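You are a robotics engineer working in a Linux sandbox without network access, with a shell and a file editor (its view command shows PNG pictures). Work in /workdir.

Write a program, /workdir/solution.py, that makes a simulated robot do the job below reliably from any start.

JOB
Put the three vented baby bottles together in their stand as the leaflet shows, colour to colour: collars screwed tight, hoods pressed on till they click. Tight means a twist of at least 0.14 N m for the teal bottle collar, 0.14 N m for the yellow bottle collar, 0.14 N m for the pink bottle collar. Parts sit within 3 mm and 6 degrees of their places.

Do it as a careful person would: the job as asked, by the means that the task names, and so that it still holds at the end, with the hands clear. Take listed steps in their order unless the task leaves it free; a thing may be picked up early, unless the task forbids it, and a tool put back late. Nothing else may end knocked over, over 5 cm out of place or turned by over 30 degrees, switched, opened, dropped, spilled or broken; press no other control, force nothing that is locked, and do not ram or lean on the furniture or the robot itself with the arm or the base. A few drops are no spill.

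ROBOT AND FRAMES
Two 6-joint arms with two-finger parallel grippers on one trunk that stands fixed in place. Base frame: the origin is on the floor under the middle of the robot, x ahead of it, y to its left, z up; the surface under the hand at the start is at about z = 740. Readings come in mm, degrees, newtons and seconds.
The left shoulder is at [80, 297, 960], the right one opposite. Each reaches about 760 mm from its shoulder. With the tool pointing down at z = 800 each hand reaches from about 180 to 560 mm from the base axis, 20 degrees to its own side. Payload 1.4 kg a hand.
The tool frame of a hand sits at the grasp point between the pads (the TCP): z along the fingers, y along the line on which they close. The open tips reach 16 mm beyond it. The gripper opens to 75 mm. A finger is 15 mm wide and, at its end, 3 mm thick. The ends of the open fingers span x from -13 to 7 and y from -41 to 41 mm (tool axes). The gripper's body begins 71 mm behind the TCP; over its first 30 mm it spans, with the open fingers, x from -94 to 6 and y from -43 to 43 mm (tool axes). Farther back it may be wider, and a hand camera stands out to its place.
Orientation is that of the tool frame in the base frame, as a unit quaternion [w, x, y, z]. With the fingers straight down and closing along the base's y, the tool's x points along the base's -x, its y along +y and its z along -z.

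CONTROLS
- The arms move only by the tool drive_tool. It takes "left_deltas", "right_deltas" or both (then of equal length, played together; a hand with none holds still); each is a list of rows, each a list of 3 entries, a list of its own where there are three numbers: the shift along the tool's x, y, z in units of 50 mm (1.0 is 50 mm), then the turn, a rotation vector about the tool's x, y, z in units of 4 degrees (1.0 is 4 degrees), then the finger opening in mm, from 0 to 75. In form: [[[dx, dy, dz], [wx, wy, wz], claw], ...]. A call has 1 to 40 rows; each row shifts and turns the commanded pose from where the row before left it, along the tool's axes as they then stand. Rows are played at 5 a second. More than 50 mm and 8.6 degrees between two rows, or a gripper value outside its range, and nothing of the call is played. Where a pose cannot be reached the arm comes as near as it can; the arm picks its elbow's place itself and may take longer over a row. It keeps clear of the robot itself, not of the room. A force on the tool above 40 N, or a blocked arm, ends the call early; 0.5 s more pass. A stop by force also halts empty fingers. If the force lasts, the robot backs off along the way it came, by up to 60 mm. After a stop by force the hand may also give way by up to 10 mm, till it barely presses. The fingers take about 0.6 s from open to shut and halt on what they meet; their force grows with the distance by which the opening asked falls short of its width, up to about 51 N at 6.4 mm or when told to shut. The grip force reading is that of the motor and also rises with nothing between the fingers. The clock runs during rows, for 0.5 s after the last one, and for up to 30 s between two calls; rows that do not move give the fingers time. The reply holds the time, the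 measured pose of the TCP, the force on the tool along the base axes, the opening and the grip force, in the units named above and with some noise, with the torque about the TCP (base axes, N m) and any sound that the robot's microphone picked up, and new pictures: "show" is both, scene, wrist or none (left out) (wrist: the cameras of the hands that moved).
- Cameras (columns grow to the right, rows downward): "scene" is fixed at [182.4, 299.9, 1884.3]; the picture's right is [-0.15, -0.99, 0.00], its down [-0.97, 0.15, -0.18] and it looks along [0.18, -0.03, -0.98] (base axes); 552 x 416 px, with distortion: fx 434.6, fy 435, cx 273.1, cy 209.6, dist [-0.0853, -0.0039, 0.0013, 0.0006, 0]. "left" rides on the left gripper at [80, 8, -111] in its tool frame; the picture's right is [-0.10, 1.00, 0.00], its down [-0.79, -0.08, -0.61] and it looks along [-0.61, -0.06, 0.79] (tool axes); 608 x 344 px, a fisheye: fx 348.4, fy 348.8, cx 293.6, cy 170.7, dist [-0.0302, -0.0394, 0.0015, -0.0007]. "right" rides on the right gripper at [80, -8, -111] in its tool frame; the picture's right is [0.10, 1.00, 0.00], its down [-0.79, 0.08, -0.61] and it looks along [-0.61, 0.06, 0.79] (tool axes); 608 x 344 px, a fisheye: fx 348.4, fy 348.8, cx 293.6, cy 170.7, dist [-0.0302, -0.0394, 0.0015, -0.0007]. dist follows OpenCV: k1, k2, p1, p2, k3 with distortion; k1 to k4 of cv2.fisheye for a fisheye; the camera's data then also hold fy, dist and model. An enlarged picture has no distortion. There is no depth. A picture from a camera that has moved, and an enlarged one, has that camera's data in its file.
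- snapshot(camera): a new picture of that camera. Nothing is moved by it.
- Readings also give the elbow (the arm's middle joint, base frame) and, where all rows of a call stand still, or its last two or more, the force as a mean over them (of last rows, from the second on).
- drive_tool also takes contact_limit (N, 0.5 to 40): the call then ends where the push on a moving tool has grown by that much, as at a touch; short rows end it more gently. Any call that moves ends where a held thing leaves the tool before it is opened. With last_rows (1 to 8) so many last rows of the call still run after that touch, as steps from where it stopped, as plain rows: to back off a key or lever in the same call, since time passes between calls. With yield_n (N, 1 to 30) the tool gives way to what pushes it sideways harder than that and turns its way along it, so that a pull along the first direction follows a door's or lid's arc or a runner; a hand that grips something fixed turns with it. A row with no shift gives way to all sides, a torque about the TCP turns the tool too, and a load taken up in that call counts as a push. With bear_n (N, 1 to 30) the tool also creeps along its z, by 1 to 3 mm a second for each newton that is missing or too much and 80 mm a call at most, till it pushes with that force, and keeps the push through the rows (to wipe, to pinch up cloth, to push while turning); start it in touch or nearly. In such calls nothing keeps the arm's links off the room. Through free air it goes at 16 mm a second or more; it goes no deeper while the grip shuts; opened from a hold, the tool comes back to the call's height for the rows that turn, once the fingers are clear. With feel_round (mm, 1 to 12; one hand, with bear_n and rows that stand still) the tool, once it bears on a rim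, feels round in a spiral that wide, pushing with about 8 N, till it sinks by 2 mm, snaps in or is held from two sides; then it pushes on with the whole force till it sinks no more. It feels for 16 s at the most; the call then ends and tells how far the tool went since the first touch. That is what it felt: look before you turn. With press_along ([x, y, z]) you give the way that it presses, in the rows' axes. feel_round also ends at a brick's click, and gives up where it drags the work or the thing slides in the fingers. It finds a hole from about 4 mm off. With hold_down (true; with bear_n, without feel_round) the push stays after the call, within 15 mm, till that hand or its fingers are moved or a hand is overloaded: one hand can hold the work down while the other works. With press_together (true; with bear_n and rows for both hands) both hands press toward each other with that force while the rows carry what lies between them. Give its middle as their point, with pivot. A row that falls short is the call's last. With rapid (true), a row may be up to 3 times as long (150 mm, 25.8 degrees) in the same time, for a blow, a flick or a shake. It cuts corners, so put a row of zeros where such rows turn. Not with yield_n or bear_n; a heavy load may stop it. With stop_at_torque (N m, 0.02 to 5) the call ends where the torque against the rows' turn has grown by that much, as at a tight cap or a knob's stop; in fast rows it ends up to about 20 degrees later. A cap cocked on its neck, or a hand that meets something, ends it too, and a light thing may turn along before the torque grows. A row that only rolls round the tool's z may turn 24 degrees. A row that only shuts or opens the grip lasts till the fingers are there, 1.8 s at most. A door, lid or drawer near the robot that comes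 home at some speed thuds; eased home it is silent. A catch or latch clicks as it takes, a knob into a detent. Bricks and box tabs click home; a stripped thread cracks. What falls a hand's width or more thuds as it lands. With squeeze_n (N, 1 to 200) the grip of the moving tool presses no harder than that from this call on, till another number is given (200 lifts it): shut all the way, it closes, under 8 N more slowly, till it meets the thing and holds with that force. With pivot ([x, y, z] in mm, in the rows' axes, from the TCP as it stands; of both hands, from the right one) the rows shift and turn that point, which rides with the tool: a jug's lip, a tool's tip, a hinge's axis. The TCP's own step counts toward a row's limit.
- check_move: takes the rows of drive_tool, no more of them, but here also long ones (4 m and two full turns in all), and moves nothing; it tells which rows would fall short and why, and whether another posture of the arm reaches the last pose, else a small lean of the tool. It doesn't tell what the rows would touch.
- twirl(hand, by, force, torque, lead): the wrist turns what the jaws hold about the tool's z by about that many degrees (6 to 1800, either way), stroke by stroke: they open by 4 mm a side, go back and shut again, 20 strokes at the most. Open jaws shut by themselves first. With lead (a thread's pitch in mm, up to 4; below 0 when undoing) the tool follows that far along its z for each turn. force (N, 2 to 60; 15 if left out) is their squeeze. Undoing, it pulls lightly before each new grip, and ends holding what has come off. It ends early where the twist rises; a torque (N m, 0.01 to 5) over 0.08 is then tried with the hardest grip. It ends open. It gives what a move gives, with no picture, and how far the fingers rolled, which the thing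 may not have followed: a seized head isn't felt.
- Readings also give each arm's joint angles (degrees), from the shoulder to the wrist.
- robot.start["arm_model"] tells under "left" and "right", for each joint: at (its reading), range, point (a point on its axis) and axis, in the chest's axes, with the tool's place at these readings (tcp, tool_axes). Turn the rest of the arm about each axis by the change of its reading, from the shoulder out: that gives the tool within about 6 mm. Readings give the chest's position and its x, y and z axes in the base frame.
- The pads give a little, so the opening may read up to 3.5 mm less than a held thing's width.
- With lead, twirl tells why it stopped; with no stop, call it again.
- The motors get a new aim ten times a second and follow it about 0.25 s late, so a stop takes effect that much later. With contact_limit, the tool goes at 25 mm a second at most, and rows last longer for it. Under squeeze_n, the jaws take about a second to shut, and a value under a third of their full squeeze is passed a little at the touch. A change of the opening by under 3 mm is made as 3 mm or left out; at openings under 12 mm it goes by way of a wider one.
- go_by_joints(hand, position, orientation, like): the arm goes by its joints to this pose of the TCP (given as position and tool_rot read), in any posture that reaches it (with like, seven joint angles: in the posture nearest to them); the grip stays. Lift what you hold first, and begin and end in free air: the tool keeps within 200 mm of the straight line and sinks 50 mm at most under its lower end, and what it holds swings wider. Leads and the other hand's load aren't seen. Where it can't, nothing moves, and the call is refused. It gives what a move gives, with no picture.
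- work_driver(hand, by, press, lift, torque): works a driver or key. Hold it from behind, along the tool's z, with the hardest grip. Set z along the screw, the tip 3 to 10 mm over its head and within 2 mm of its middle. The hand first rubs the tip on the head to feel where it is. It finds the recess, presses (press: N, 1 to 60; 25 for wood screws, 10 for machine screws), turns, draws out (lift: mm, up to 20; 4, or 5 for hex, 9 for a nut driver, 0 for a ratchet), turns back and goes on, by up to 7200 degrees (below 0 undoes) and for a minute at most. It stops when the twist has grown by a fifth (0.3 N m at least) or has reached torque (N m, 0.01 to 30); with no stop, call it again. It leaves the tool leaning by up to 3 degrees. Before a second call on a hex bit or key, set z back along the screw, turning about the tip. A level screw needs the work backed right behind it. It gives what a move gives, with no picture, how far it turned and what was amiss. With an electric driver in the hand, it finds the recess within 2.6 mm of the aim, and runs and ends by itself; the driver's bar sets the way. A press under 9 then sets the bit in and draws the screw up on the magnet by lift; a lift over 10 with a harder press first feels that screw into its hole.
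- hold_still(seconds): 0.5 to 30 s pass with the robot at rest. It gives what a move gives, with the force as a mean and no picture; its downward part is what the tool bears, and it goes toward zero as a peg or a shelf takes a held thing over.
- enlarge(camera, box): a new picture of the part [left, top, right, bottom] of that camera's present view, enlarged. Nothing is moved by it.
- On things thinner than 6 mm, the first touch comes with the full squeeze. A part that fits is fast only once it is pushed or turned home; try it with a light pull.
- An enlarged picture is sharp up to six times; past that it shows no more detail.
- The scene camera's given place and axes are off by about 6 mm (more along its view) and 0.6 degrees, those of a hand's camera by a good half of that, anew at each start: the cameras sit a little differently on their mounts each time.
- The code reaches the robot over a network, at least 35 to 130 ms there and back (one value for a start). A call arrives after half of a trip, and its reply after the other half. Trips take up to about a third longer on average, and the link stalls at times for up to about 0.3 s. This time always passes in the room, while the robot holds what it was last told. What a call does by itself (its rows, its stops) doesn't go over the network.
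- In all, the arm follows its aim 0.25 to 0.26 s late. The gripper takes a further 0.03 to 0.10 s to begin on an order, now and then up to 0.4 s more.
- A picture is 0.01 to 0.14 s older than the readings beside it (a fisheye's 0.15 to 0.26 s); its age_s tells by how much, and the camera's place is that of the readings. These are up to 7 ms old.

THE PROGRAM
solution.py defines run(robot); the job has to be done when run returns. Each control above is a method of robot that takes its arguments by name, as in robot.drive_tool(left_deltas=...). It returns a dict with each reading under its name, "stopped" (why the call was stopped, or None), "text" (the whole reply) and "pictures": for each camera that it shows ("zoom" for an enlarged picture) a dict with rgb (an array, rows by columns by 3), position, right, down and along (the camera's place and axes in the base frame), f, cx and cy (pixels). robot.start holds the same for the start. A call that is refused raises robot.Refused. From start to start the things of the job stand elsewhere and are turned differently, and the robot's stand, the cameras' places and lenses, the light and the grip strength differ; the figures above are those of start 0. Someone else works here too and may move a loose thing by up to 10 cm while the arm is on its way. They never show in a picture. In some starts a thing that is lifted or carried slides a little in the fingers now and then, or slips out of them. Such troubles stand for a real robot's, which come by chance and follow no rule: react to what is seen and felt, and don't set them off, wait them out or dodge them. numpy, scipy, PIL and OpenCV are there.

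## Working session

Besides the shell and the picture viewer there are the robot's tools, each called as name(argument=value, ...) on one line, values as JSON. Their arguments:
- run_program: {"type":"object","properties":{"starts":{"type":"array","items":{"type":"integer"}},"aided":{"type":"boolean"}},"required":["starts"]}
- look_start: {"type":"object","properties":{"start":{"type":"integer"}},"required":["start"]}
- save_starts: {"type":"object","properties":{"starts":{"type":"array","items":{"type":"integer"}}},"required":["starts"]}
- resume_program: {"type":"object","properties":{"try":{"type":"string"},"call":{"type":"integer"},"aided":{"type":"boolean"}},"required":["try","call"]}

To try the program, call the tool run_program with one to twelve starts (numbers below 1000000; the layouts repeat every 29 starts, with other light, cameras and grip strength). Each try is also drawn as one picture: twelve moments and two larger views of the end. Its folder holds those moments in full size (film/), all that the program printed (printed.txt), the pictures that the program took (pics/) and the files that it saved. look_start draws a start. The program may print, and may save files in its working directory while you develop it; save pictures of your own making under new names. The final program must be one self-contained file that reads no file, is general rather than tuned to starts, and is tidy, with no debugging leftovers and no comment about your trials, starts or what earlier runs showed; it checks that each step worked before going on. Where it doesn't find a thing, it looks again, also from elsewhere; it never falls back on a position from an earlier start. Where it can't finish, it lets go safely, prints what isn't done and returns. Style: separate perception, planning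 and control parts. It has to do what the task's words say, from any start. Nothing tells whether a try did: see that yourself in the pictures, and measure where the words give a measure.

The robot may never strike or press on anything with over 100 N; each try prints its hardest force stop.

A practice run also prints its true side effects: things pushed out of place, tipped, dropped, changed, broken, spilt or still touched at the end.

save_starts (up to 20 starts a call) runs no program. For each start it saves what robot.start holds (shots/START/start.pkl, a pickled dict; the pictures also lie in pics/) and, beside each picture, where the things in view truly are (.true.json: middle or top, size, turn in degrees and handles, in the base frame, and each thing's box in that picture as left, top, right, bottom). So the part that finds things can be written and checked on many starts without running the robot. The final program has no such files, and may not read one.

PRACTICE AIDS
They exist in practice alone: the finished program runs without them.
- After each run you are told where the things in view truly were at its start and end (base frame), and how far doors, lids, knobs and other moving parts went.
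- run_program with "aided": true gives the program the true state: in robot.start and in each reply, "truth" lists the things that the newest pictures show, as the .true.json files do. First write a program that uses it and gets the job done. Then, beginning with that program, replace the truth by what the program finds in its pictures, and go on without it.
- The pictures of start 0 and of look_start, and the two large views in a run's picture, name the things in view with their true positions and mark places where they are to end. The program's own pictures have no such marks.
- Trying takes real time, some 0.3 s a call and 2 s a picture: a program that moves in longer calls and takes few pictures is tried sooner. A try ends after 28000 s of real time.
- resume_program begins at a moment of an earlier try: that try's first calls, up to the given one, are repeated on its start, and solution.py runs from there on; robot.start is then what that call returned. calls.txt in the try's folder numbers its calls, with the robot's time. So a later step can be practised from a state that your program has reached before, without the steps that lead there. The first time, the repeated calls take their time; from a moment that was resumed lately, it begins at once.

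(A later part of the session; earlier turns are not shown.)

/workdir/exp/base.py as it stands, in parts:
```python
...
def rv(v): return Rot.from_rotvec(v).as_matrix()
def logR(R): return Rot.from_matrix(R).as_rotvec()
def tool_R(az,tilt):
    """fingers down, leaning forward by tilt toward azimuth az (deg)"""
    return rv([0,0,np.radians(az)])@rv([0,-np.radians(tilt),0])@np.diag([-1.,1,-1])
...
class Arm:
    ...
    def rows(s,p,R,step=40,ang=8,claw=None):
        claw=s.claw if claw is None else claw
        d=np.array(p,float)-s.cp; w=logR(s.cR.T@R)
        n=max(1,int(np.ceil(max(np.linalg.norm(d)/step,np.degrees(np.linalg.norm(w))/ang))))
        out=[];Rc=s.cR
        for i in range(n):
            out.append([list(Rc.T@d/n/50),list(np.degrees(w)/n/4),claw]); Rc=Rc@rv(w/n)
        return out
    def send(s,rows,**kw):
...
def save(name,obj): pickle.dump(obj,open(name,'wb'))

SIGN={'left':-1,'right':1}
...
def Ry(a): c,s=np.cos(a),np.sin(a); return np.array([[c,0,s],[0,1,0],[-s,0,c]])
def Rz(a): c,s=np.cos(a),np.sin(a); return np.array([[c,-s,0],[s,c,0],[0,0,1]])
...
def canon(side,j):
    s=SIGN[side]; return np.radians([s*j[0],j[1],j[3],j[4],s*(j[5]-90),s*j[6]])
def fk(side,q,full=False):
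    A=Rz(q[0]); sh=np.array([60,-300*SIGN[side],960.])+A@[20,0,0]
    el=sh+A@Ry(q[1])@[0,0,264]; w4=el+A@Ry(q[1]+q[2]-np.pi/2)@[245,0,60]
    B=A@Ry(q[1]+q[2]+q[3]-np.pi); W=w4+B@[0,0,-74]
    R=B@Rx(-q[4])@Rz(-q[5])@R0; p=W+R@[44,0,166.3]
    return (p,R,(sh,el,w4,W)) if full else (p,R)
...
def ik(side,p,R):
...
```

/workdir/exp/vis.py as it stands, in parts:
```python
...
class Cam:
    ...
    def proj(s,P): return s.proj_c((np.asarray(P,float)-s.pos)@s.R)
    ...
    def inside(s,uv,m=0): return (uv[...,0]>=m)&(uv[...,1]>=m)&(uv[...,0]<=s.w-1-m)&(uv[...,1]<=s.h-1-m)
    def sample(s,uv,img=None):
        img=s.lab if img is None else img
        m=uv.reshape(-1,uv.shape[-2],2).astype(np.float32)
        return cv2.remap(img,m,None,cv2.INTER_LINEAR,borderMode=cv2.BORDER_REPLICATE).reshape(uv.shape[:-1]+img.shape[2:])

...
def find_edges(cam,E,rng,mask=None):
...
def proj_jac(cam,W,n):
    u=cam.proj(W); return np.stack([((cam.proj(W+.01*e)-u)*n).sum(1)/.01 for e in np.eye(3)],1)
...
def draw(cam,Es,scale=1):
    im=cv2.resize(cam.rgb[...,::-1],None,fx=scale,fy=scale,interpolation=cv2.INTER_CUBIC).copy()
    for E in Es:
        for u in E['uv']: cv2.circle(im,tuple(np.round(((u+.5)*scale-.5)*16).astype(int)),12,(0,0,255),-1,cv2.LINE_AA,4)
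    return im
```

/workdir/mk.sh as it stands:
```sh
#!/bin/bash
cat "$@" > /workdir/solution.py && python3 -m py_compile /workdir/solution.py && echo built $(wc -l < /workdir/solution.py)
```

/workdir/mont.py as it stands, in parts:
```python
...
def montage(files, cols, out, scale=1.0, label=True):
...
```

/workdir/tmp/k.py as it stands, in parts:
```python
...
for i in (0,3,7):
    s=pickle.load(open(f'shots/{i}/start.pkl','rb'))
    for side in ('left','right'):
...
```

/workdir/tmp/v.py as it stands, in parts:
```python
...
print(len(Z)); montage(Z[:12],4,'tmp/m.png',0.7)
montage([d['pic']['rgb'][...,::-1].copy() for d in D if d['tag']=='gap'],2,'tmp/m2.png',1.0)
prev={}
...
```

View /workdir/tmp/m.png

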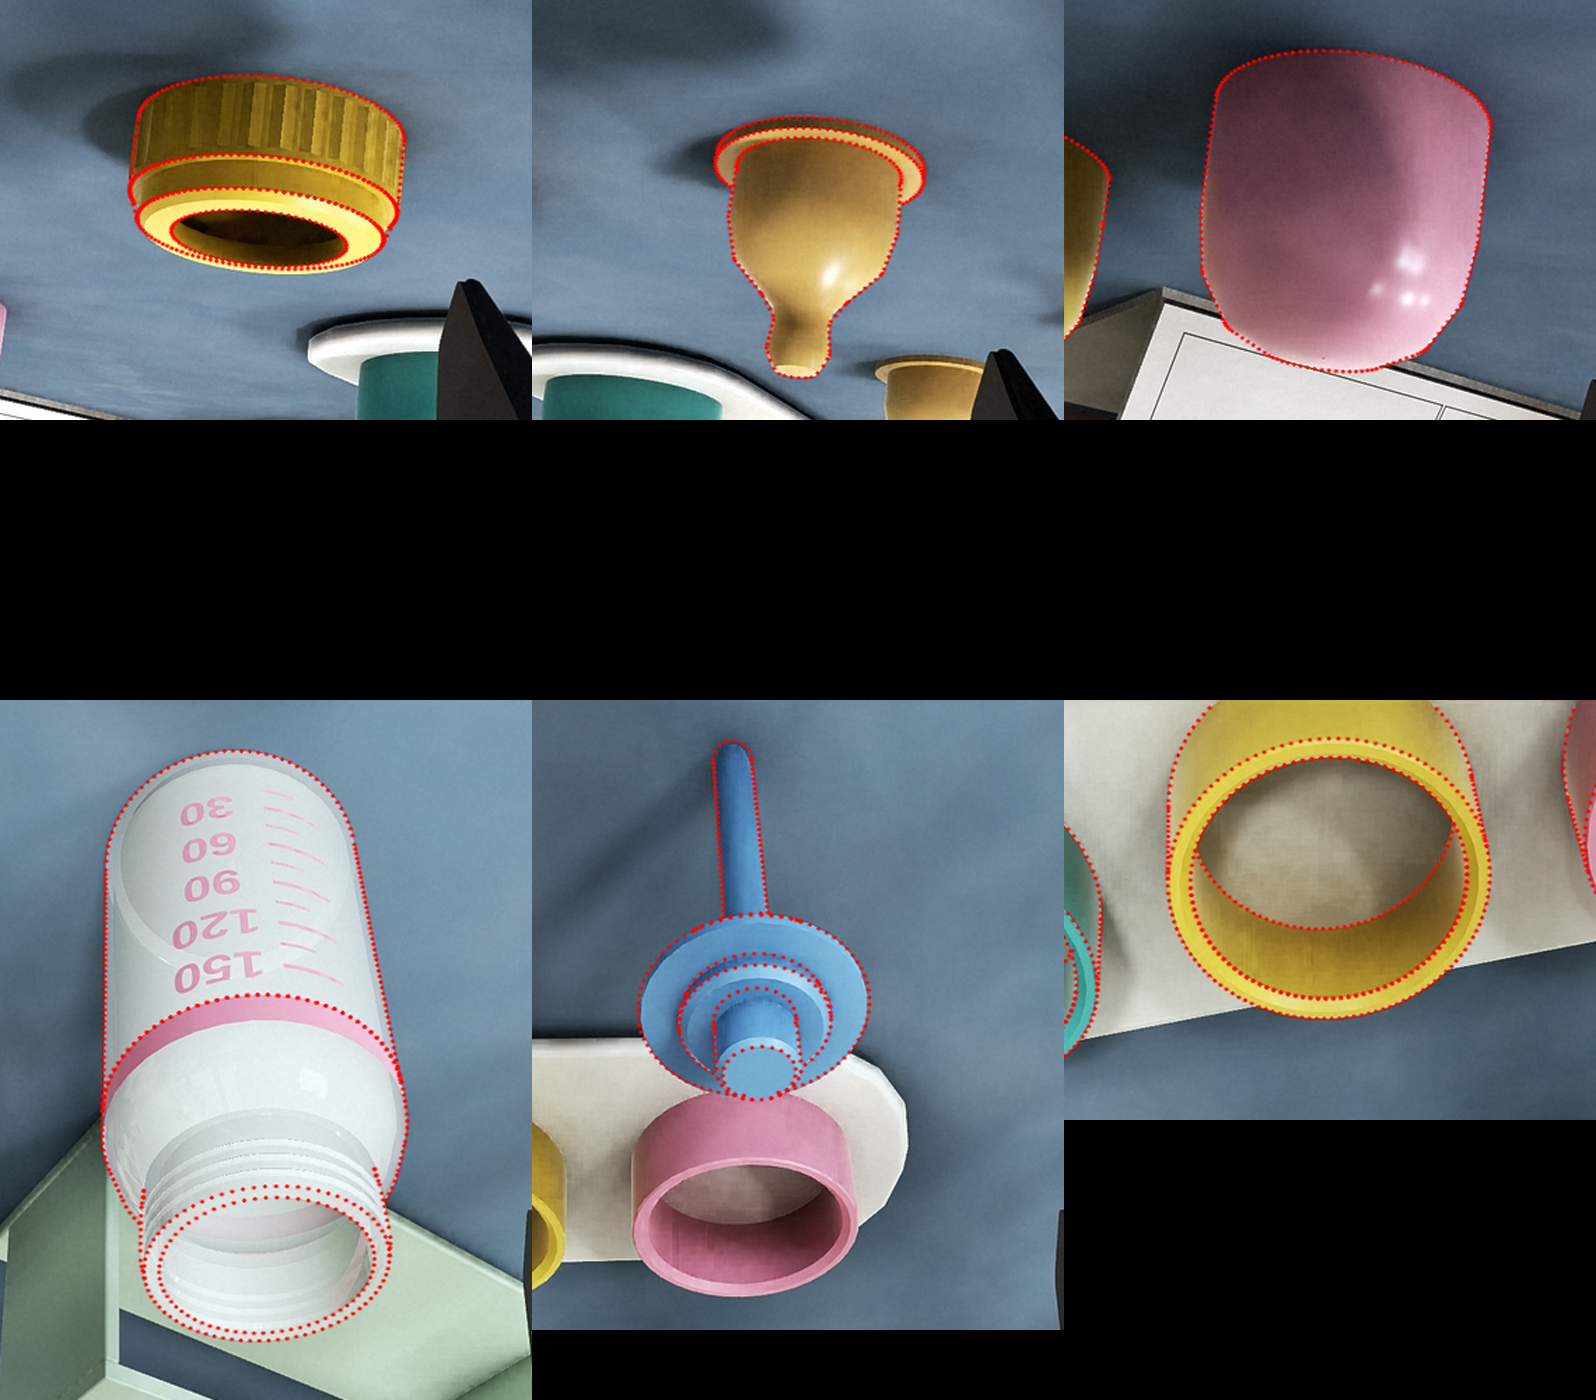

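```bash
cd /workdir && cat > tmp/kin.py <<'EOF'
import sys; sys.path.insert(0,'exp'); sys.path.insert(0,'.')
from base import *; from vis import *
from scipy.optimize import least_squares
np.set_printoptions(precision=2,suppress=True,linewidth=170)
D,fm=pickle.load(open(sys.argv[1] if len(sys.argv)>1 else 'tmp/cal0q.pkl','rb'))
def grav(side,q):
    p,R,(sh,el,w4,W)=fk(side,q,True); n=Rz(q[0])@[0,1,0]; B=Rz(q[0])@Ry(q[1]+q[2]+q[3]-np.pi)
    ms=[(1.5,(sh+el)/2),(1.0,(el+w4)/2),(.45,W),(.4,W+R[:,2]*35),(.7,W+R[:,2]*90)]
    t=np.zeros(6)
    for j,(c,a,k) in {1:(sh,n,0),2:(el,n,1),3:(w4,n,2),4:(W,-B[:,0],3)}.items():
        t[j]=sum(np.cross(x-c,[0,0,-9.81e-3*m])@a for m,x in ms[k:])
    return t
for side in ('right','left'):
    d=[x for x in D if x['side']==side]
    Q=[ik(side,x['p'],x['R']) for x in d]; Q=[(q+canon(side,x['q']))/2 for q,x in zip(Q,d)]
    E=np.array([ik(side,x['cp'],x['cR'])-q for x,q in zip(d,Q)]); G=np.array([grav(side,q) for q in Q])
    s=SIGN[side]; m0=np.array([80.5,-8*s,-111]); u,_,v=np.linalg.svd(np.array([[.098*s,.995,0],[-.79,.08*s,-.61],[-.61,.06*s,.79]]).T); M0=u@v
    def res(x,use):
        out=[]
        for k,(q,dd) in enumerate(zip(Q,d)):
            dq=x[:6]+use[0]*x[12:18]*G[k]+use[1]*x[18:24]*np.sign(E[k])+use[2]*x[24:30]*np.tanh(G[k]/.05)+use[3]*x[30:36]*np.radians(0)+use[3]*x[30:36]*(q-np.mean(Q,0))
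            p,R=fk(side,q+np.radians(dq)); c=p+R@(m0+x[6:9]); C=R@rv(np.radians(x[9:12]))@M0
            if use[4]:
                b=np.array([60,-300*s,920]); T=rv(np.radians([x[36],x[37],0])); c=b+T@(c-b)+x[38:41]; C=T@C
            dp=dd['cam'][0]-c; dr=logR(dd['cam'][1]@C.T); far=C[:,2]*280
            out.append(np.r_[(dp+np.cross(dr,far))/.4,np.degrees(dr)/.15])
        return np.r_[np.ravel(out),x[:6]/3,x[6:9]/3,x[9:12]/.4,x[12:]/3]
    for use in ([0,0,0,0,0],[1,0,0,0,0],[0,1,0,0,0],[1,1,0,0,0],[1,1,1,0,0],[1,1,1,1,0],[1,1,1,0,1]):
        f=least_squares(res,np.zeros(41),args=(use,),loss='soft_l1'); r=f.fun[:6*len(d)].reshape(-1,6)
        print(side,use,'cost %.0f'%f.cost,'mm',np.median(np.abs(r[:,:3]),0)*.4*1.48,'deg',np.median(np.abs(r[:,3:]),0)*.15*1.48)
        if sum(use) in(0,2) or use[4] or use[3]: print('    off',f.x[:6],'mount',f.x[6:12],'\n    flex',f.x[12:18],'play',f.x[18:24],'gsign',f.x[24:30],'scale',f.x[30:36],'base',f.x[36:])
    print('G range',G.min(0),G.max(0))
EOF
time python3 tmp/kin.py
```

```text
right [0, 0, 0, 0, 0] cost 723 mm [2.   6.33 2.51] deg [0.32 0.2  0.24]
    off [-0.07  1.56 -1.24  3.21  2.69 -2.18] mount [-0.97 -5.12 -5.39 -0.44  0.33  0.07] 
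    flex [0. 0. 0. 0. 0. 0.] play [0. 0. 0. 0. 0. 0.] gsign [0. 0. 0. 0. 0. 0.] scale [0. 0. 0. 0. 0. 0.] base [0. 0. 0. 0. 0.]
right [1, 0, 0, 0, 0] cost 653 mm [1.32 7.38 1.6 ] deg [0.33 0.23 0.25]
right [0, 1, 0, 0, 0] cost 657 mm [1.6  6.82 1.75] deg [0.31 0.17 0.19]
right [1, 1, 0, 0, 0] cost 599 mm [1.75 6.66 1.28] deg [0.32 0.18 0.17]
    off [-0.04  2.52 -1.99  4.04  2.39 -2.18] mount [-1.61 -4.87 -2.42 -0.07 -0.62  0.07] 
    flex [-0.   -0.09  0.03  0.58  3.11  0.  ] play [-0.19 -0.05  0.05  0.03 -0.26 -0.1 ] gsign [0. 0. 0. 0. 0. 0.] scale [0. 0. 0. 0. 0. 0.] base [0. 0. 0. 0. 0.]
right [1, 1, 1, 0, 0] cost 595 mm [1.71 6.58 1.34] deg [0.34 0.2  0.2 ]
right [1, 1, 1, 1, 0] cost 445 mm [0.98 2.34 1.14] deg [0.36 0.25 0.35]
    off [-0.08  1.48 -1.41  0.91  2.42 -2.22] mount [ 1.63 -3.09 -4.9  -0.1  -0.    0.05] 
    flex [-0.   -0.06  0.05  0.32  1.62 -0.  ] play [-0.16 -0.06  0.01  0.02 -0.14 -0.06] gsign [ 0.    1.48 -1.41  2.77 -0.29  0.  ] scale [-1.64 -0.4   0.04 -0.06 -1.72 -0.61] base [0. 0. 0. 0. 0.]
right [1, 1, 1, 0, 1] cost 121 mm [0.65 0.74 0.45] deg [0.12 0.12 0.11]
    off [ 0.5  -0.12  0.36 -0.2   1.97 -1.42] mount [ 4.43  0.62 -6.16 -0.02 -0.18 -0.05] 
    flex [-0.    0.05 -0.01  0.27  1.64 -0.  ] play [-0.1  -0.13 -0.01 -0.02 -0.18 -0.1 ] gsign [ 0.   -0.12  0.36  3.9  -0.01  0.  ] scale [ 0. -0.  0. -0. -0. -0.] base [-0.01 -0.78 18.77  3.39 -3.44]
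G range [ 0.    2.63  4.2   0.12 -0.23  0.  ] [ 0.   11.41  5.87  1.43  0.22  0.  ]
left [0, 0, 0, 0, 0] cost 229 mm [1.41 1.6  1.03] deg [0.41 0.29 0.18]
    off [-1.1  -0.21  0.94 -1.37 -2.15  0.41] mount [ 4.02  1.2  -6.33 -0.27 -0.64 -0.03] 
    flex [0. 0. 0. 0. 0. 0.] play [0. 0. 0. 0. 0. 0.] gsign [0. 0. 0. 0. 0. 0.] scale [0. 0. 0. 0. 0. 0.] base [0. 0. 0. 0. 0.]
left [1, 0, 0, 0, 0] cost 214 mm [1.3  1.27 0.98] deg [0.41 0.19 0.18]
left [0, 1, 0, 0, 0] cost 191 mm [0.86 1.04 0.89] deg [0.36 0.27 0.14]
left [1, 1, 0, 0, 0] cost 175 mm [0.9  1.15 0.85] deg [0.3  0.27 0.14]
    off [-1.04 -1.13  1.91 -1.18 -2.05  0.45] mount [ 2.87  0.86 -4.7  -0.38 -0.74 -0.02] 
    flex [-0.    0.07 -0.13  0.15  0.55  0.  ] play [-0.11  0.    0.03 -0.12 -0.19 -0.04] gsign [0. 0. 0. 0. 0. 0.] scale [0. 0. 0. 0. 0. 0.] base [0. 0. 0. 0. 0.]
left [1, 1, 1, 0, 0] cost 173 mm [0.7  0.95 0.87] deg [0.32 0.24 0.14]
left [1, 1, 1, 1, 0] cost 167 mm [0.82 0.87 0.71] deg [0.31 0.24 0.13]
    off [-1.02 -0.85  1.85  1.8  -1.99  0.46] mount [ 3.03  0.83 -5.29 -0.41 -0.72 -0.02] 
    flex [ 0.    0.16 -0.46  0.88 -0.14 -0.  ] play [-0.13 -0.    0.04 -0.12 -0.18 -0.06] gsign [-0.   -0.85  1.85 -3.5   0.01 -0.  ] scale [ 0.11 -0.77  0.04  0.64 -0.32  0.04] base [0. 0. 0. 0. 0.]
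left [1, 1, 1, 0, 1] cost 61 mm [0.41 0.88 0.44] deg [0.09 0.11 0.13]
    off [-0.59  0.19  0.12 -0.52 -1.99  0.87] mount [ 3.12  1.11 -2.85 -0.27 -0.69 -0.02] 
    flex [ 0.    0.04  0.    0.28  1.37 -0.  ] play [-0.12 -0.07 -0.04 -0.05 -0.18 -0.05] gsign [ 0.    0.19  0.12 -0.37 -0.1   0.  ] scale [ 0. -0.  0.  0. -0.  0.] base [-0.05 -0.89 -2.61 -3.14 -0.  ]
G range [ 0.    1.65  5.16  0.09 -0.25  0.  ] [ 0.   11.13  6.01  1.3   0.27  0.  ]
real	0m46.841s
user	1m11.889s
sys	0m0.153s
```

```bash
cd /workdir
cat > exp/e3.py <<'EOF'
def run(robot):
    import os
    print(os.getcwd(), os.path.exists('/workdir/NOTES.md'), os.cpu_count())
    L=Arm(robot,'left'); R=Arm(robot,'right')
    Z=[[0,0,0],[0,0,0],75]
    data=[]
    def goq(A,q):
        q0=ik(A.side,A.cp,A.cR); q=np.radians(q); n=int(np.degrees(np.abs(q-q0)).max()/4)+1; rows=[]; p,Rm=A.cp,A.cR
        for i in range(1,n+1):
            p2,R2=fk(A.side,q0+(q-q0)*i/n); rows.append([list(Rm.T@(p2-p)/50),list(np.degrees(logR(Rm.T@R2))/4),A.claw]); p,Rm=p2,R2
        A.send(rows+[[[0,0,0],[0,0,0],A.claw]]*3)
    sc=robot.start['pictures']['scene']
    def zoom(A,tag):
        c=(A.p+A.R@[-15,0,-70]-sc['position']); x=np.array([c@sc['right'],c@sc['down']])/(c@sc['along'])*sc['f']+[sc['cx'],sc['cy']]
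        s=robot.enlarge(camera='scene',box=[int(x[0]-80),int(x[1]-70),int(x[0]+80),int(x[1]+70)])
        data.append(dict(tag=tag,p=A.p,R=A.R,q=A.q,pic=s['pictures']['zoom'],gap=A.gap))
    for roll in (0,90,-90):
        goq(L,[0,-20,110,-15,0,roll]); zoom(L,roll)
    L.send([[[0,0,0],[0,0,0],0]]*3); goq(L,[0,-20,110,-15,0,0]); zoom(L,'shut')
    for A in (L,R):
        goq(A,np.degrees(ik(A.side,np.array([450,-330*SIGN[A.side],1000.]),tool_R(0,10))) if A is L else [0,0,100,70,0,0])
        goq(A,[0,-20,130,55,0,0] if A is R else [35,10,95,65,0,0])
        for c in (75,60,45,30,15,0):
            A.send([[[0,0,0],[0,0,0],c]]*4); s=robot.snapshot(camera=A.side); z=robot.enlarge(camera=A.side,box=[190,100,410,320])
            data.append(dict(tag='gap',side=A.side,gap=A.gap,p=A.p,R=A.R,pic=s['pictures'][A.side],zoom=z['pictures']['zoom']))
    save('grip.pkl',data)
EOF
./mk.sh exp/base.py exp/e3.py; cat > tmp/stiff.py <<'EOF'
import sys; sys.path.insert(0,'exp')
from base import *
np.set_printoptions(precision=2,suppress=True,linewidth=170)
D=[d for d in pickle.load(open('runs/005_start0/cal0.pkl','rb')) if 'cp' in d]
def jac(side,q):
    p,R=fk(side,q); J=np.zeros((6,6))
    for j in range(6):
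        p2,R2=fk(side,q+1e-5*np.eye(6)[j]); J[:3,j]=(p2-p)/1e-5/1000; J[3:,j]=logR(R2@R.T)/1e-5
    return J
for side in ('right','left'):
    E=[];T=[]
    for d in D:
        if d['side']!=side: continue
        q=ik(side,d['p'],d['R']); E.append(ik(side,d['cp'],d['cR'])-q); T.append(-jac(side,q).T@np.r_[d['F'],d['M']])
    E=np.array(E);T=np.array(T)
    for j in range(6):
        c=np.polyfit(E[:,j],T[:,j],1); print(side,j,c,np.std(T[:,j]-np.polyval(c,E[:,j])).round(2))
EOF
python3 tmp/stiff.py
```

```text
built 94
right 0 [11.64 -0.03] 0.2
right 1 [-9.26 -0.13] 0.4
right 2 [60.82  0.34] 0.57
right 3 [-32.78   0.06] 0.66
right 4 [0.75 0.02] 0.09
right 5 [4.1  0.01] 0.09
left 0 [6.64 0.02] 0.29
left 1 [-22.68  -0.24] 0.3
left 2 [67.21  0.08] 0.51
left 3 [-17.11  -0.36] 0.86
left 4 [-1.15 -0.  ] 0.1
left 5 [5.04 0.01] 0.08
```

run_program(starts=[0], aided=true)

```text
start 0: the program ran to its end; ended at 66 s after 50 calls; force stops 0; side effects: none; picture: runs/006_start0/film.png
truly, at the start (base frame, mm): bottle stand middle [444.0, 245.0, 756.0], turned 85.0 degrees; teal vented bottle middle [423.0, 639.0, 794.0], turned 60.0 degrees; vent tube middle [626.0, 656.0, 783.0], turned 173.0 degrees; latex teat middle [300.0, 27.0, 760.0], turned 37.0 degrees; yellow vented bottle middle [299.0, 465.0, 794.0], turned 74.0 degrees; vent tube middle [582.0, 455.0, 783.0], turned 102.0 degrees; latex teat middle [329.0, 170.0, 760.0], turned -167.0 degrees; pink vented bottle middle [424.0, 497.0, 794.0], turned -78.0 degrees; vent tube middle [335.0, 330.0, 783.0], turned -121.0 degrees; latex teat middle [255.0, 128.0, 760.0], turned 61.0 degrees; teal bottle collar middle [252.0, -136.0, 750.0], turned -161.0 degrees; teal teat hood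 middle [594.0, 290.0, 762.0], turned -146.0 degrees; yellow bottle collar middle [385.0, 6.0, 750.0], turned -10.0 degrees; yellow teat hood middle [650.0, 23.0, 762.0], turned 76.0 degrees; pink bottle collar middle [436.0, -94.0, 750.0], turned -128.0 degrees; pink teat hood middle [570.0, 56.0, 762.0], turned -10.0 degrees
truly, at the end (base frame, mm): bottle stand middle [444.0, 245.0, 756.0], turned 85.0 degrees; teal vented bottle middle [423.0, 639.0, 794.0], turned 60.0 degrees; vent tube middle [626.0, 656.0, 783.0], turned 173.0 degrees; latex teat middle [300.0, 27.0, 760.0], turned 37.0 degrees; yellow vented bottle middle [299.0, 465.0, 794.0], turned 74.0 degrees; vent tube middle [582.0, 455.0, 783.0], turned 102.0 degrees; latex teat middle [329.0, 170.0, 760.0], turned -167.0 degrees; pink vented bottle middle [424.0, 497.0, 794.0], turned -78.0 degrees; vent tube middle [335.0, 330.0, 783.0], turned -121.0 degrees; latex teat middle [255.0, 128.0, 760.0], turned 61.0 degrees; teal bottle collar middle [252.0, -136.0, 750.0], turned -161.0 degrees; teal teat hood middle [594.0, 290.0, 762.0], turned -146.0 degrees; yellow bottle collar middle [385.0, 6.0, 750.0], turned -10.0 degrees; yellow teat hood middle [650.0, 23.0, 762.0], turned 76.0 degrees; pink bottle collar middle [436.0, -94.0, 750.0], turned -128.0 degrees; pink teat hood middle [570.0, 56.0, 762.0], turned -10.0 degrees
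/workdir/runs/006_start0 True 2
```

```bash
cd /workdir && cat > tmp/grip.py <<'EOF'
import sys; sys.path.insert(0,'exp'); sys.path.insert(0,'.')
from base import *; from vis import *; from mont import montage
D=pickle.load(open('runs/006_start0/grip.pkl','rb'))
ims=[]
for d in D[:4]:
    cam=Cam(d['pic']); q=canon('left',d['q'])+np.radians([-.6,.2,.1,-.6,-2,.9]); p,R=fk('left',q)
    ax=0 if d['tag'] in (90,-90) else 1
    a,z=np.meshgrid(np.arange(-130,130,.5),np.arange(-250,40,.5))
    P=np.zeros(a.shape+(3,)); P[...,ax]=a; P[...,2]=z
    im=cam.sample(cam.proj(p+P@R.T),cam.rgb[...,::-1].copy()); im=(255*(im/255.)**.55).astype(np.uint8)
    for v in range(-120,130,20): cv2.line(im,((v+130)*2,0),((v+130)*2,579),(0,0,255) if v==0 else (0,160,0),1); cv2.putText(im,str(v),((v+130)*2-12,575),0,.35,(255,0,0))
    for v in range(-240,40,20): cv2.line(im,(0,(v+250)*2),(519,(v+250)*2),(0,0,255) if v==0 else (0,160,0),1); cv2.putText(im,str(v),(0,(v+250)*2),0,.35,(255,0,0))
    ims.append(im)
montage(ims,4,'tmp/m.png',0.95)
G=[d for d in D if d['tag']=='gap']
montage([(255*(d['zoom']['rgb'][...,::-1]/255.)**.5).astype(np.uint8) for d in (G[0],G[3],G[6])],3,'tmp/m2.png')
print([d['gap'] for d in G])
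EOF
python3 tmp/grip.py
```

```text
[75.0, 60.0, 45.0, 30.0, 15.0, 0.0, 75.0, 60.0, 45.0, 30.0, 15.0, 0.0]
```

View /workdir/tmp/m.png

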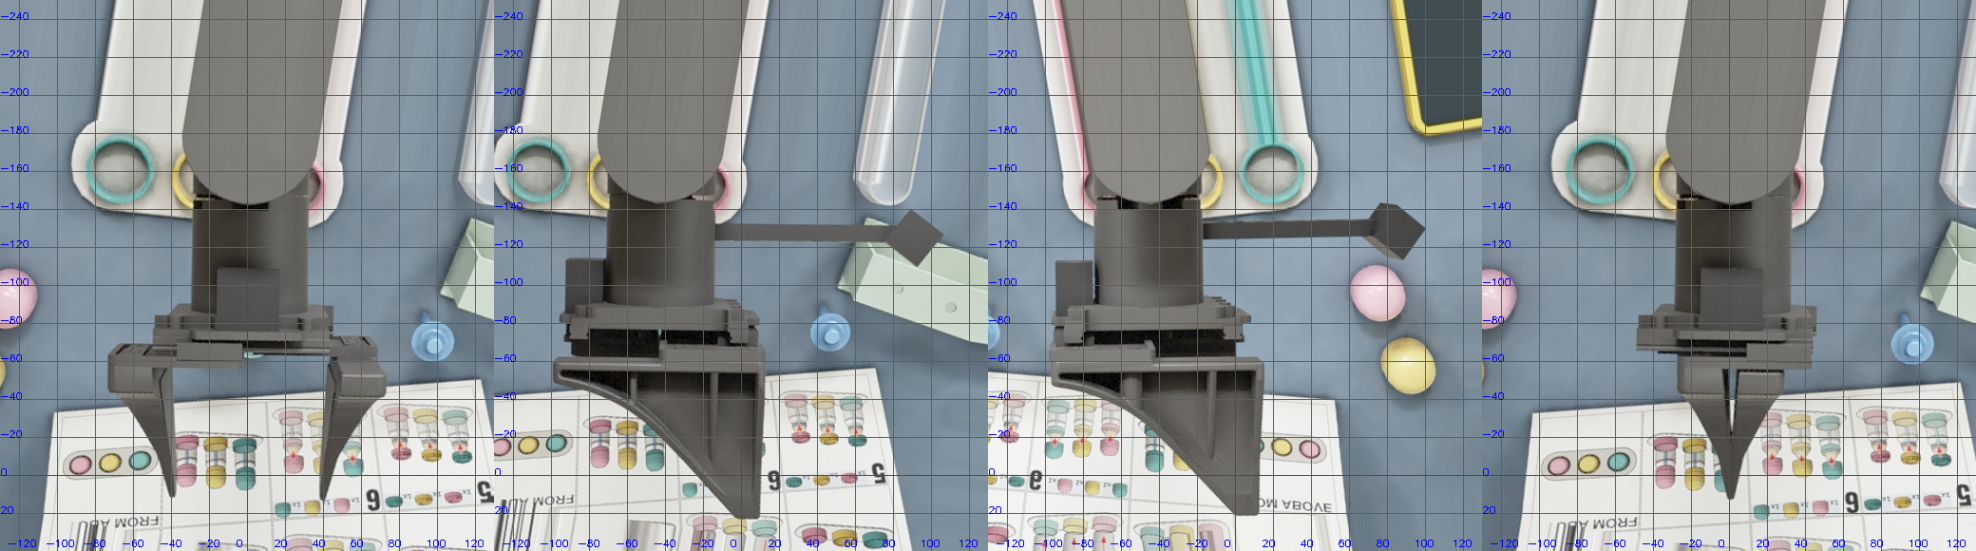

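View /workdir/tmp/m2.png

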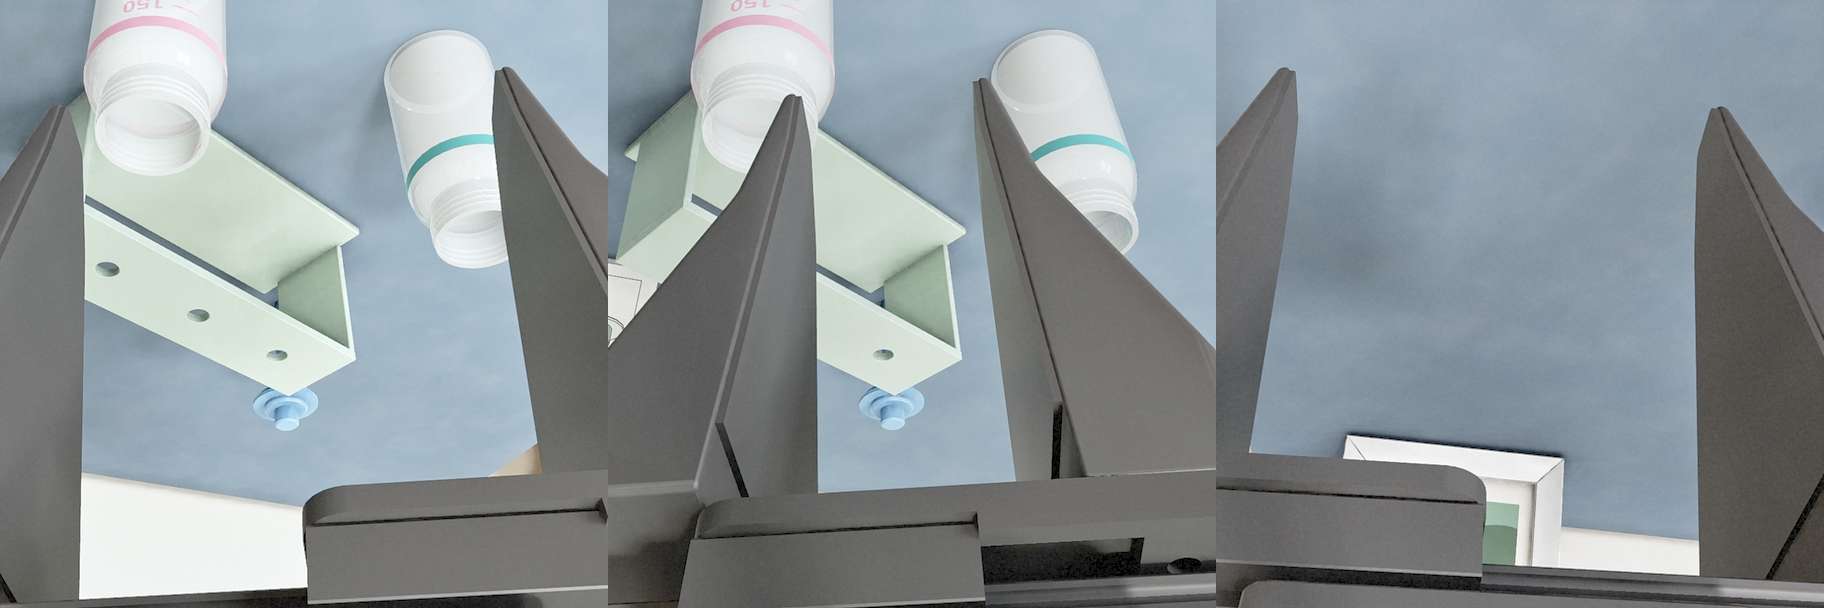

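```bash
cd /workdir && cat > tmp/fing.py <<'EOF'
import sys; sys.path.insert(0,'exp'); sys.path.insert(0,'.')
from base import *; from vis import *; from mont import montage
np.set_printoptions(precision=2,suppress=True,linewidth=170)
def mount0(side):
    s=SIGN[side]; u,_,v=np.linalg.svd(np.array([[.098*s,.995,0],[-.787,.078*s,-.612],[-.609,.06*s,.791]]).T); return np.array([80.5,-8.*s,-111]),u@v
# polyline along the outline: outer front edge, tip, inner back edge
V=np.array([(7,26,-50),(7,17,-32),(7,11,-18),(7,6.5,-2),(7,3,14),(7,2,16),(7,0,16),(-4,0,16),(-20,0,-1),(-36,0,-22)],float); V0=V.copy()
views=[]; mounts={}
for d in pickle.load(open('runs/006_start0/grip.pkl','rb')):
    if d['tag']=='gap' and d['gap']>20:
        c=Cam(d['pic']); views.append(((0,d['side']),c,d['gap'],1)); z=Cam(d['zoom']); z.c=z.c+1.45; views.append(((0,d['side']),z,d['gap'],2.7))
for i in range(20):
    s=pickle.load(open(f'shots/{i}/start.pkl','rb'))
    for side in SIGN: views.append(((i,side),Cam(s['pictures'][side]),75,1))
keys=sorted({v[0] for v in views}); X={k:np.zeros(6) for k in keys}
def samples(cam,gap):
    a=[];t=[];sg=[]
    for i in range(len(V)-1):
        m=max(2,int(np.linalg.norm(V[i+1]-V[i])/1.2))
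        for s in (-1,1): a+=[i]*m; t+=list((np.arange(m)+.5)/m); sg+=[s]*m
    a=np.array(a);t=np.array(t)[:,None];S=np.column_stack([np.ones(len(a)),sg,np.ones(len(a))])
    W=(V[a]*(1-t)+V[a+1]*t+[0,gap/2,0])*S; T=(V[a+1]-V[a])*S; uv=cam.proj(W); tt=cam.proj(W+.01*T)-uv; tt/=np.linalg.norm(tt,axis=1,keepdims=True)
    ok=cam.inside(uv,3)&((a<6)|(np.abs(W[:,1]-cam.pos[1])>10)&((W[:,1]-cam.pos[1])*S[:,1]>0))
    return {k:x[ok] for k,x in dict(W=W,uv=uv,tt=tt,n=np.stack([tt[:,1],-tt[:,0]],1),a=a,t=t,S=S).items()}
n=6*len(keys)+V.size; o=6*len(keys)
for it,rng in enumerate((12,10,8,6,4,3,3,2,2,2)):
    H=np.zeros((n,n)); g=np.zeros(n); rs=[]; ims=[]
    for k,cam,gap,zf in views:
        m0,M0=mount0(k[1]); cam.pos=m0+X[k][:3]; cam.R=rv(X[k][3:])@M0
        E=samples(cam,gap); off,w=find_edges(cam,E,rng*zf); J=proj_jac(cam,E['W'],E['n']); m=len(off); A=np.zeros((m,n)); i=keys.index(k)*6
        A[:,i:i+6]=np.hstack([-J,-np.cross(E['W']-cam.pos,J)])
        if it>1:
            for c in range(3): A[np.arange(m),o+3*E['a']+c]=J[:,c]*E['S'][:,c]*(1-E['t'][:,0]); A[np.arange(m),o+3*E['a']+3+c]=J[:,c]*E['S'][:,c]*E['t'][:,0]
        ww=w/(1+(off/(zf*rng/3))**2)/zf; H+=A.T@(A*ww[:,None]); g+=A.T@(ww*off); rs.append(off[w>.5]/zf); ims.append((cam,E))
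    pr=np.r_[np.tile([1/9]*3+[1/np.radians(.35)**2]*3,len(keys)),np.full(V.size,.5)]; pr[o+3*6+1]=100; pm=np.r_[-np.concatenate([X[k] for k in keys]),(V0-V).ravel()]
    x=np.linalg.solve(H+np.diag(pr),g+pr*pm)
    for i,k in enumerate(keys): X[k]+=x[6*i:6*i+6]
    V+=x[o:].reshape(-1,3); print(it,np.median(np.abs(np.concatenate(rs))).round(3),end='; ')
print(V.round(1).tolist())
for side in SIGN:
    A=np.array([X[k] for k in keys if k[1]==side])*np.r_[1,1,1,57.3,57.3,57.3]; print(side,'start0',A[0],'mean',A.mean(0),'std',A.std(0))
montage([draw(*ims[i]) for i in (1,7,9)],3,'tmp/m.png')
EOF
python3 tmp/fing.py
```

```text
0 3.505; 1 0.851; 2 0.664; 3 0.197; 4 0.12; 5 0.112; 6 0.107; 7 0.105; 8 0.103; 9 0.102; [[7.0, 23.8, -50.9], [6.8, 16.6, -32.7], [6.9, 10.1, -17.7], [6.6, 7.5, -10.4], [6.7, 2.9, 15.3], [7.0, 1.8, 15.9], [6.0, 0.0, 16.1], [-4.3, 0.0, 15.9], [-17.6, 0.0, 1.0], [-37.4, 1.4, -20.7]]
left start0 [ 4.18 -0.44 -2.02 -0.39 -0.5  -0.37] mean [-0.01 -0.29 -0.06 -0.05  0.01  0.  ] std [2.05 1.62 3.44 0.42 0.27 0.27]
right start0 [ 5.03 -0.73 -6.19  0.04  0.11 -0.21] mean [ 0.31 -0.45  1.25 -0.06  0.01 -0.03] std [3.48 1.23 3.75 0.19 0.22 0.11]Traceback (most recent call last):
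  File "/workdir/tmp/fing.py", line 42, in <module>
    montage([draw(*ims[i]) for i in (1,7,9)],3,'tmp/m.png')
             ~~~~^^^^^^^^^
  File "/workdir/exp/vis.py", line 132, in draw
    for u in E['uv']: cv2.circle(im,tuple(np.round(((u+.5)*scale-.5)*16).astype(int)),12,(0,0,255),-1,cv2.LINE_AA,4)
             ~^^^^^^
TypeError: string indices must be integers, not 'str'
```

View /workdir/tmp/m.png

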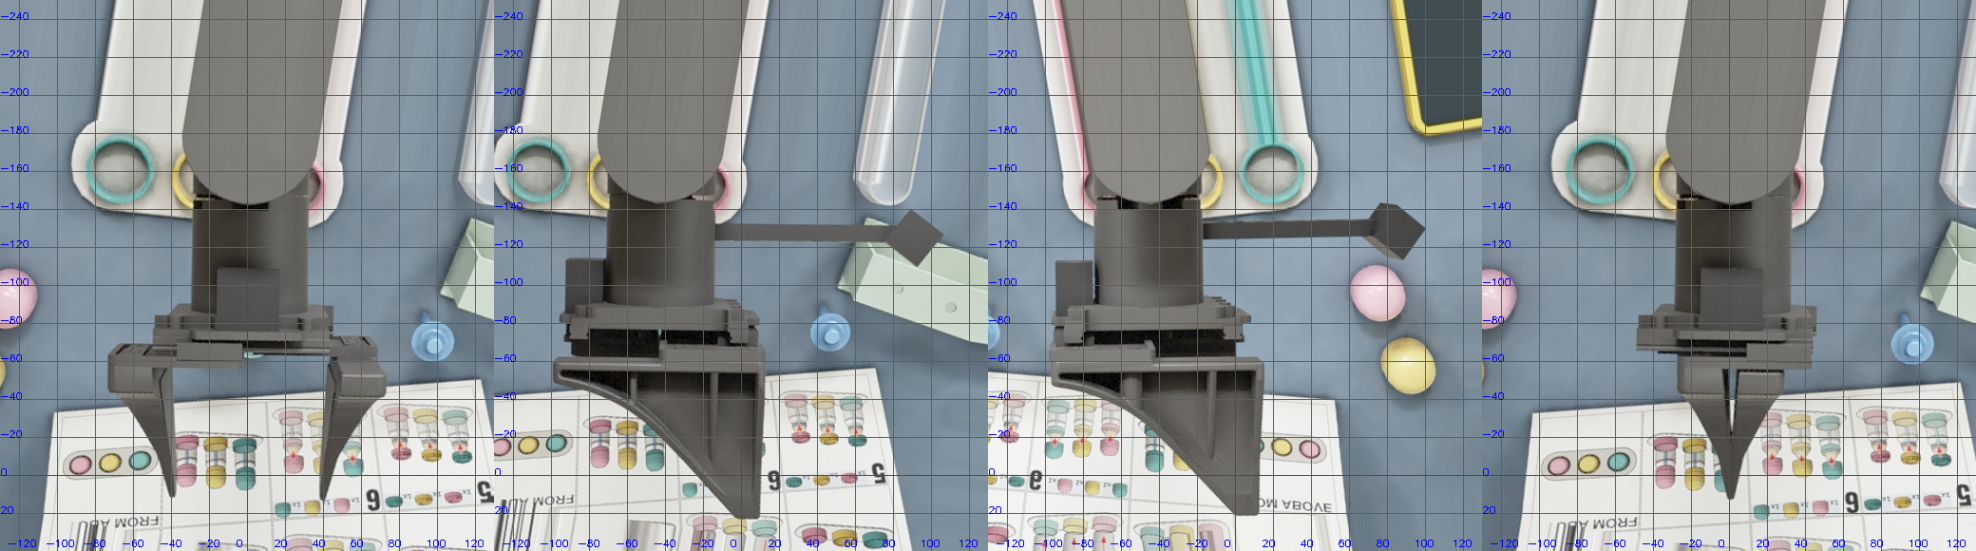

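```bash
cd /workdir
cat > tmp/stiff.py <<'EOF'
import sys; sys.path.insert(0,'exp')
from base import *
from scipy.optimize import least_squares
np.set_printoptions(precision=2,suppress=True,linewidth=170)
D=[d for d in pickle.load(open('runs/005_start0/cal0.pkl','rb')) if 'cp' in d]
def jac(side,q):
    p,R=fk(side,q); J=np.zeros((6,6))
    for j in range(6):
        p2,R2=fk(side,q+1e-5*np.eye(6)[j]); J[:3,j]=(p2-p)/1e-5/1000; J[3:,j]=logR(R2@R.T)/1e-5
    return J
for side in ('right','left'):
    d=[x for x in D if x['side']==side]; Q=[ik(side,x['p'],x['R']) for x in d]; E=[ik(side,x['cp'],x['cR'])-q for x,q in zip(d,Q)]; Js=[jac(side,q) for q in Q]
    def res(x):
        out=[]
        for J,e,dd in zip(Js,E,d):
            S=np.diag([1,1,1]+[x[12]]*3); A=(S@J).T; w=S@np.linalg.solve(A.T@A+x[13]**2*np.eye(6),A.T@(-(x[:6]*e+x[6:12])))
            out.append(np.r_[(w[:3]-dd['F'])/.6,(w[3:]-dd['M'])/.03])
        return np.ravel(out)
    f=least_squares(res,np.r_[80,80,80,10,10,10,np.zeros(6),.1,.01]); print(side,f.x,f.fun.reshape(-1,6).std(0))
EOF
python3 tmp/stiff.py
```

```text
right [ 17.54  25.79 130.1    3.99  22.78  27.43  -0.04   0.01   0.58   0.05   0.02   0.09   0.07   0.2 ] [2.83 2.05 1.51 1.13 1.28 0.85]
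left [        1.82        -2.03         4.75         1.76         1.8          3.97         0.01        -0.18        -0.64        -0.31        -0.01         0.   -11147650.17
         0.1 ] [5.47 2.51 1.98 1.   2.14 0.86]
```

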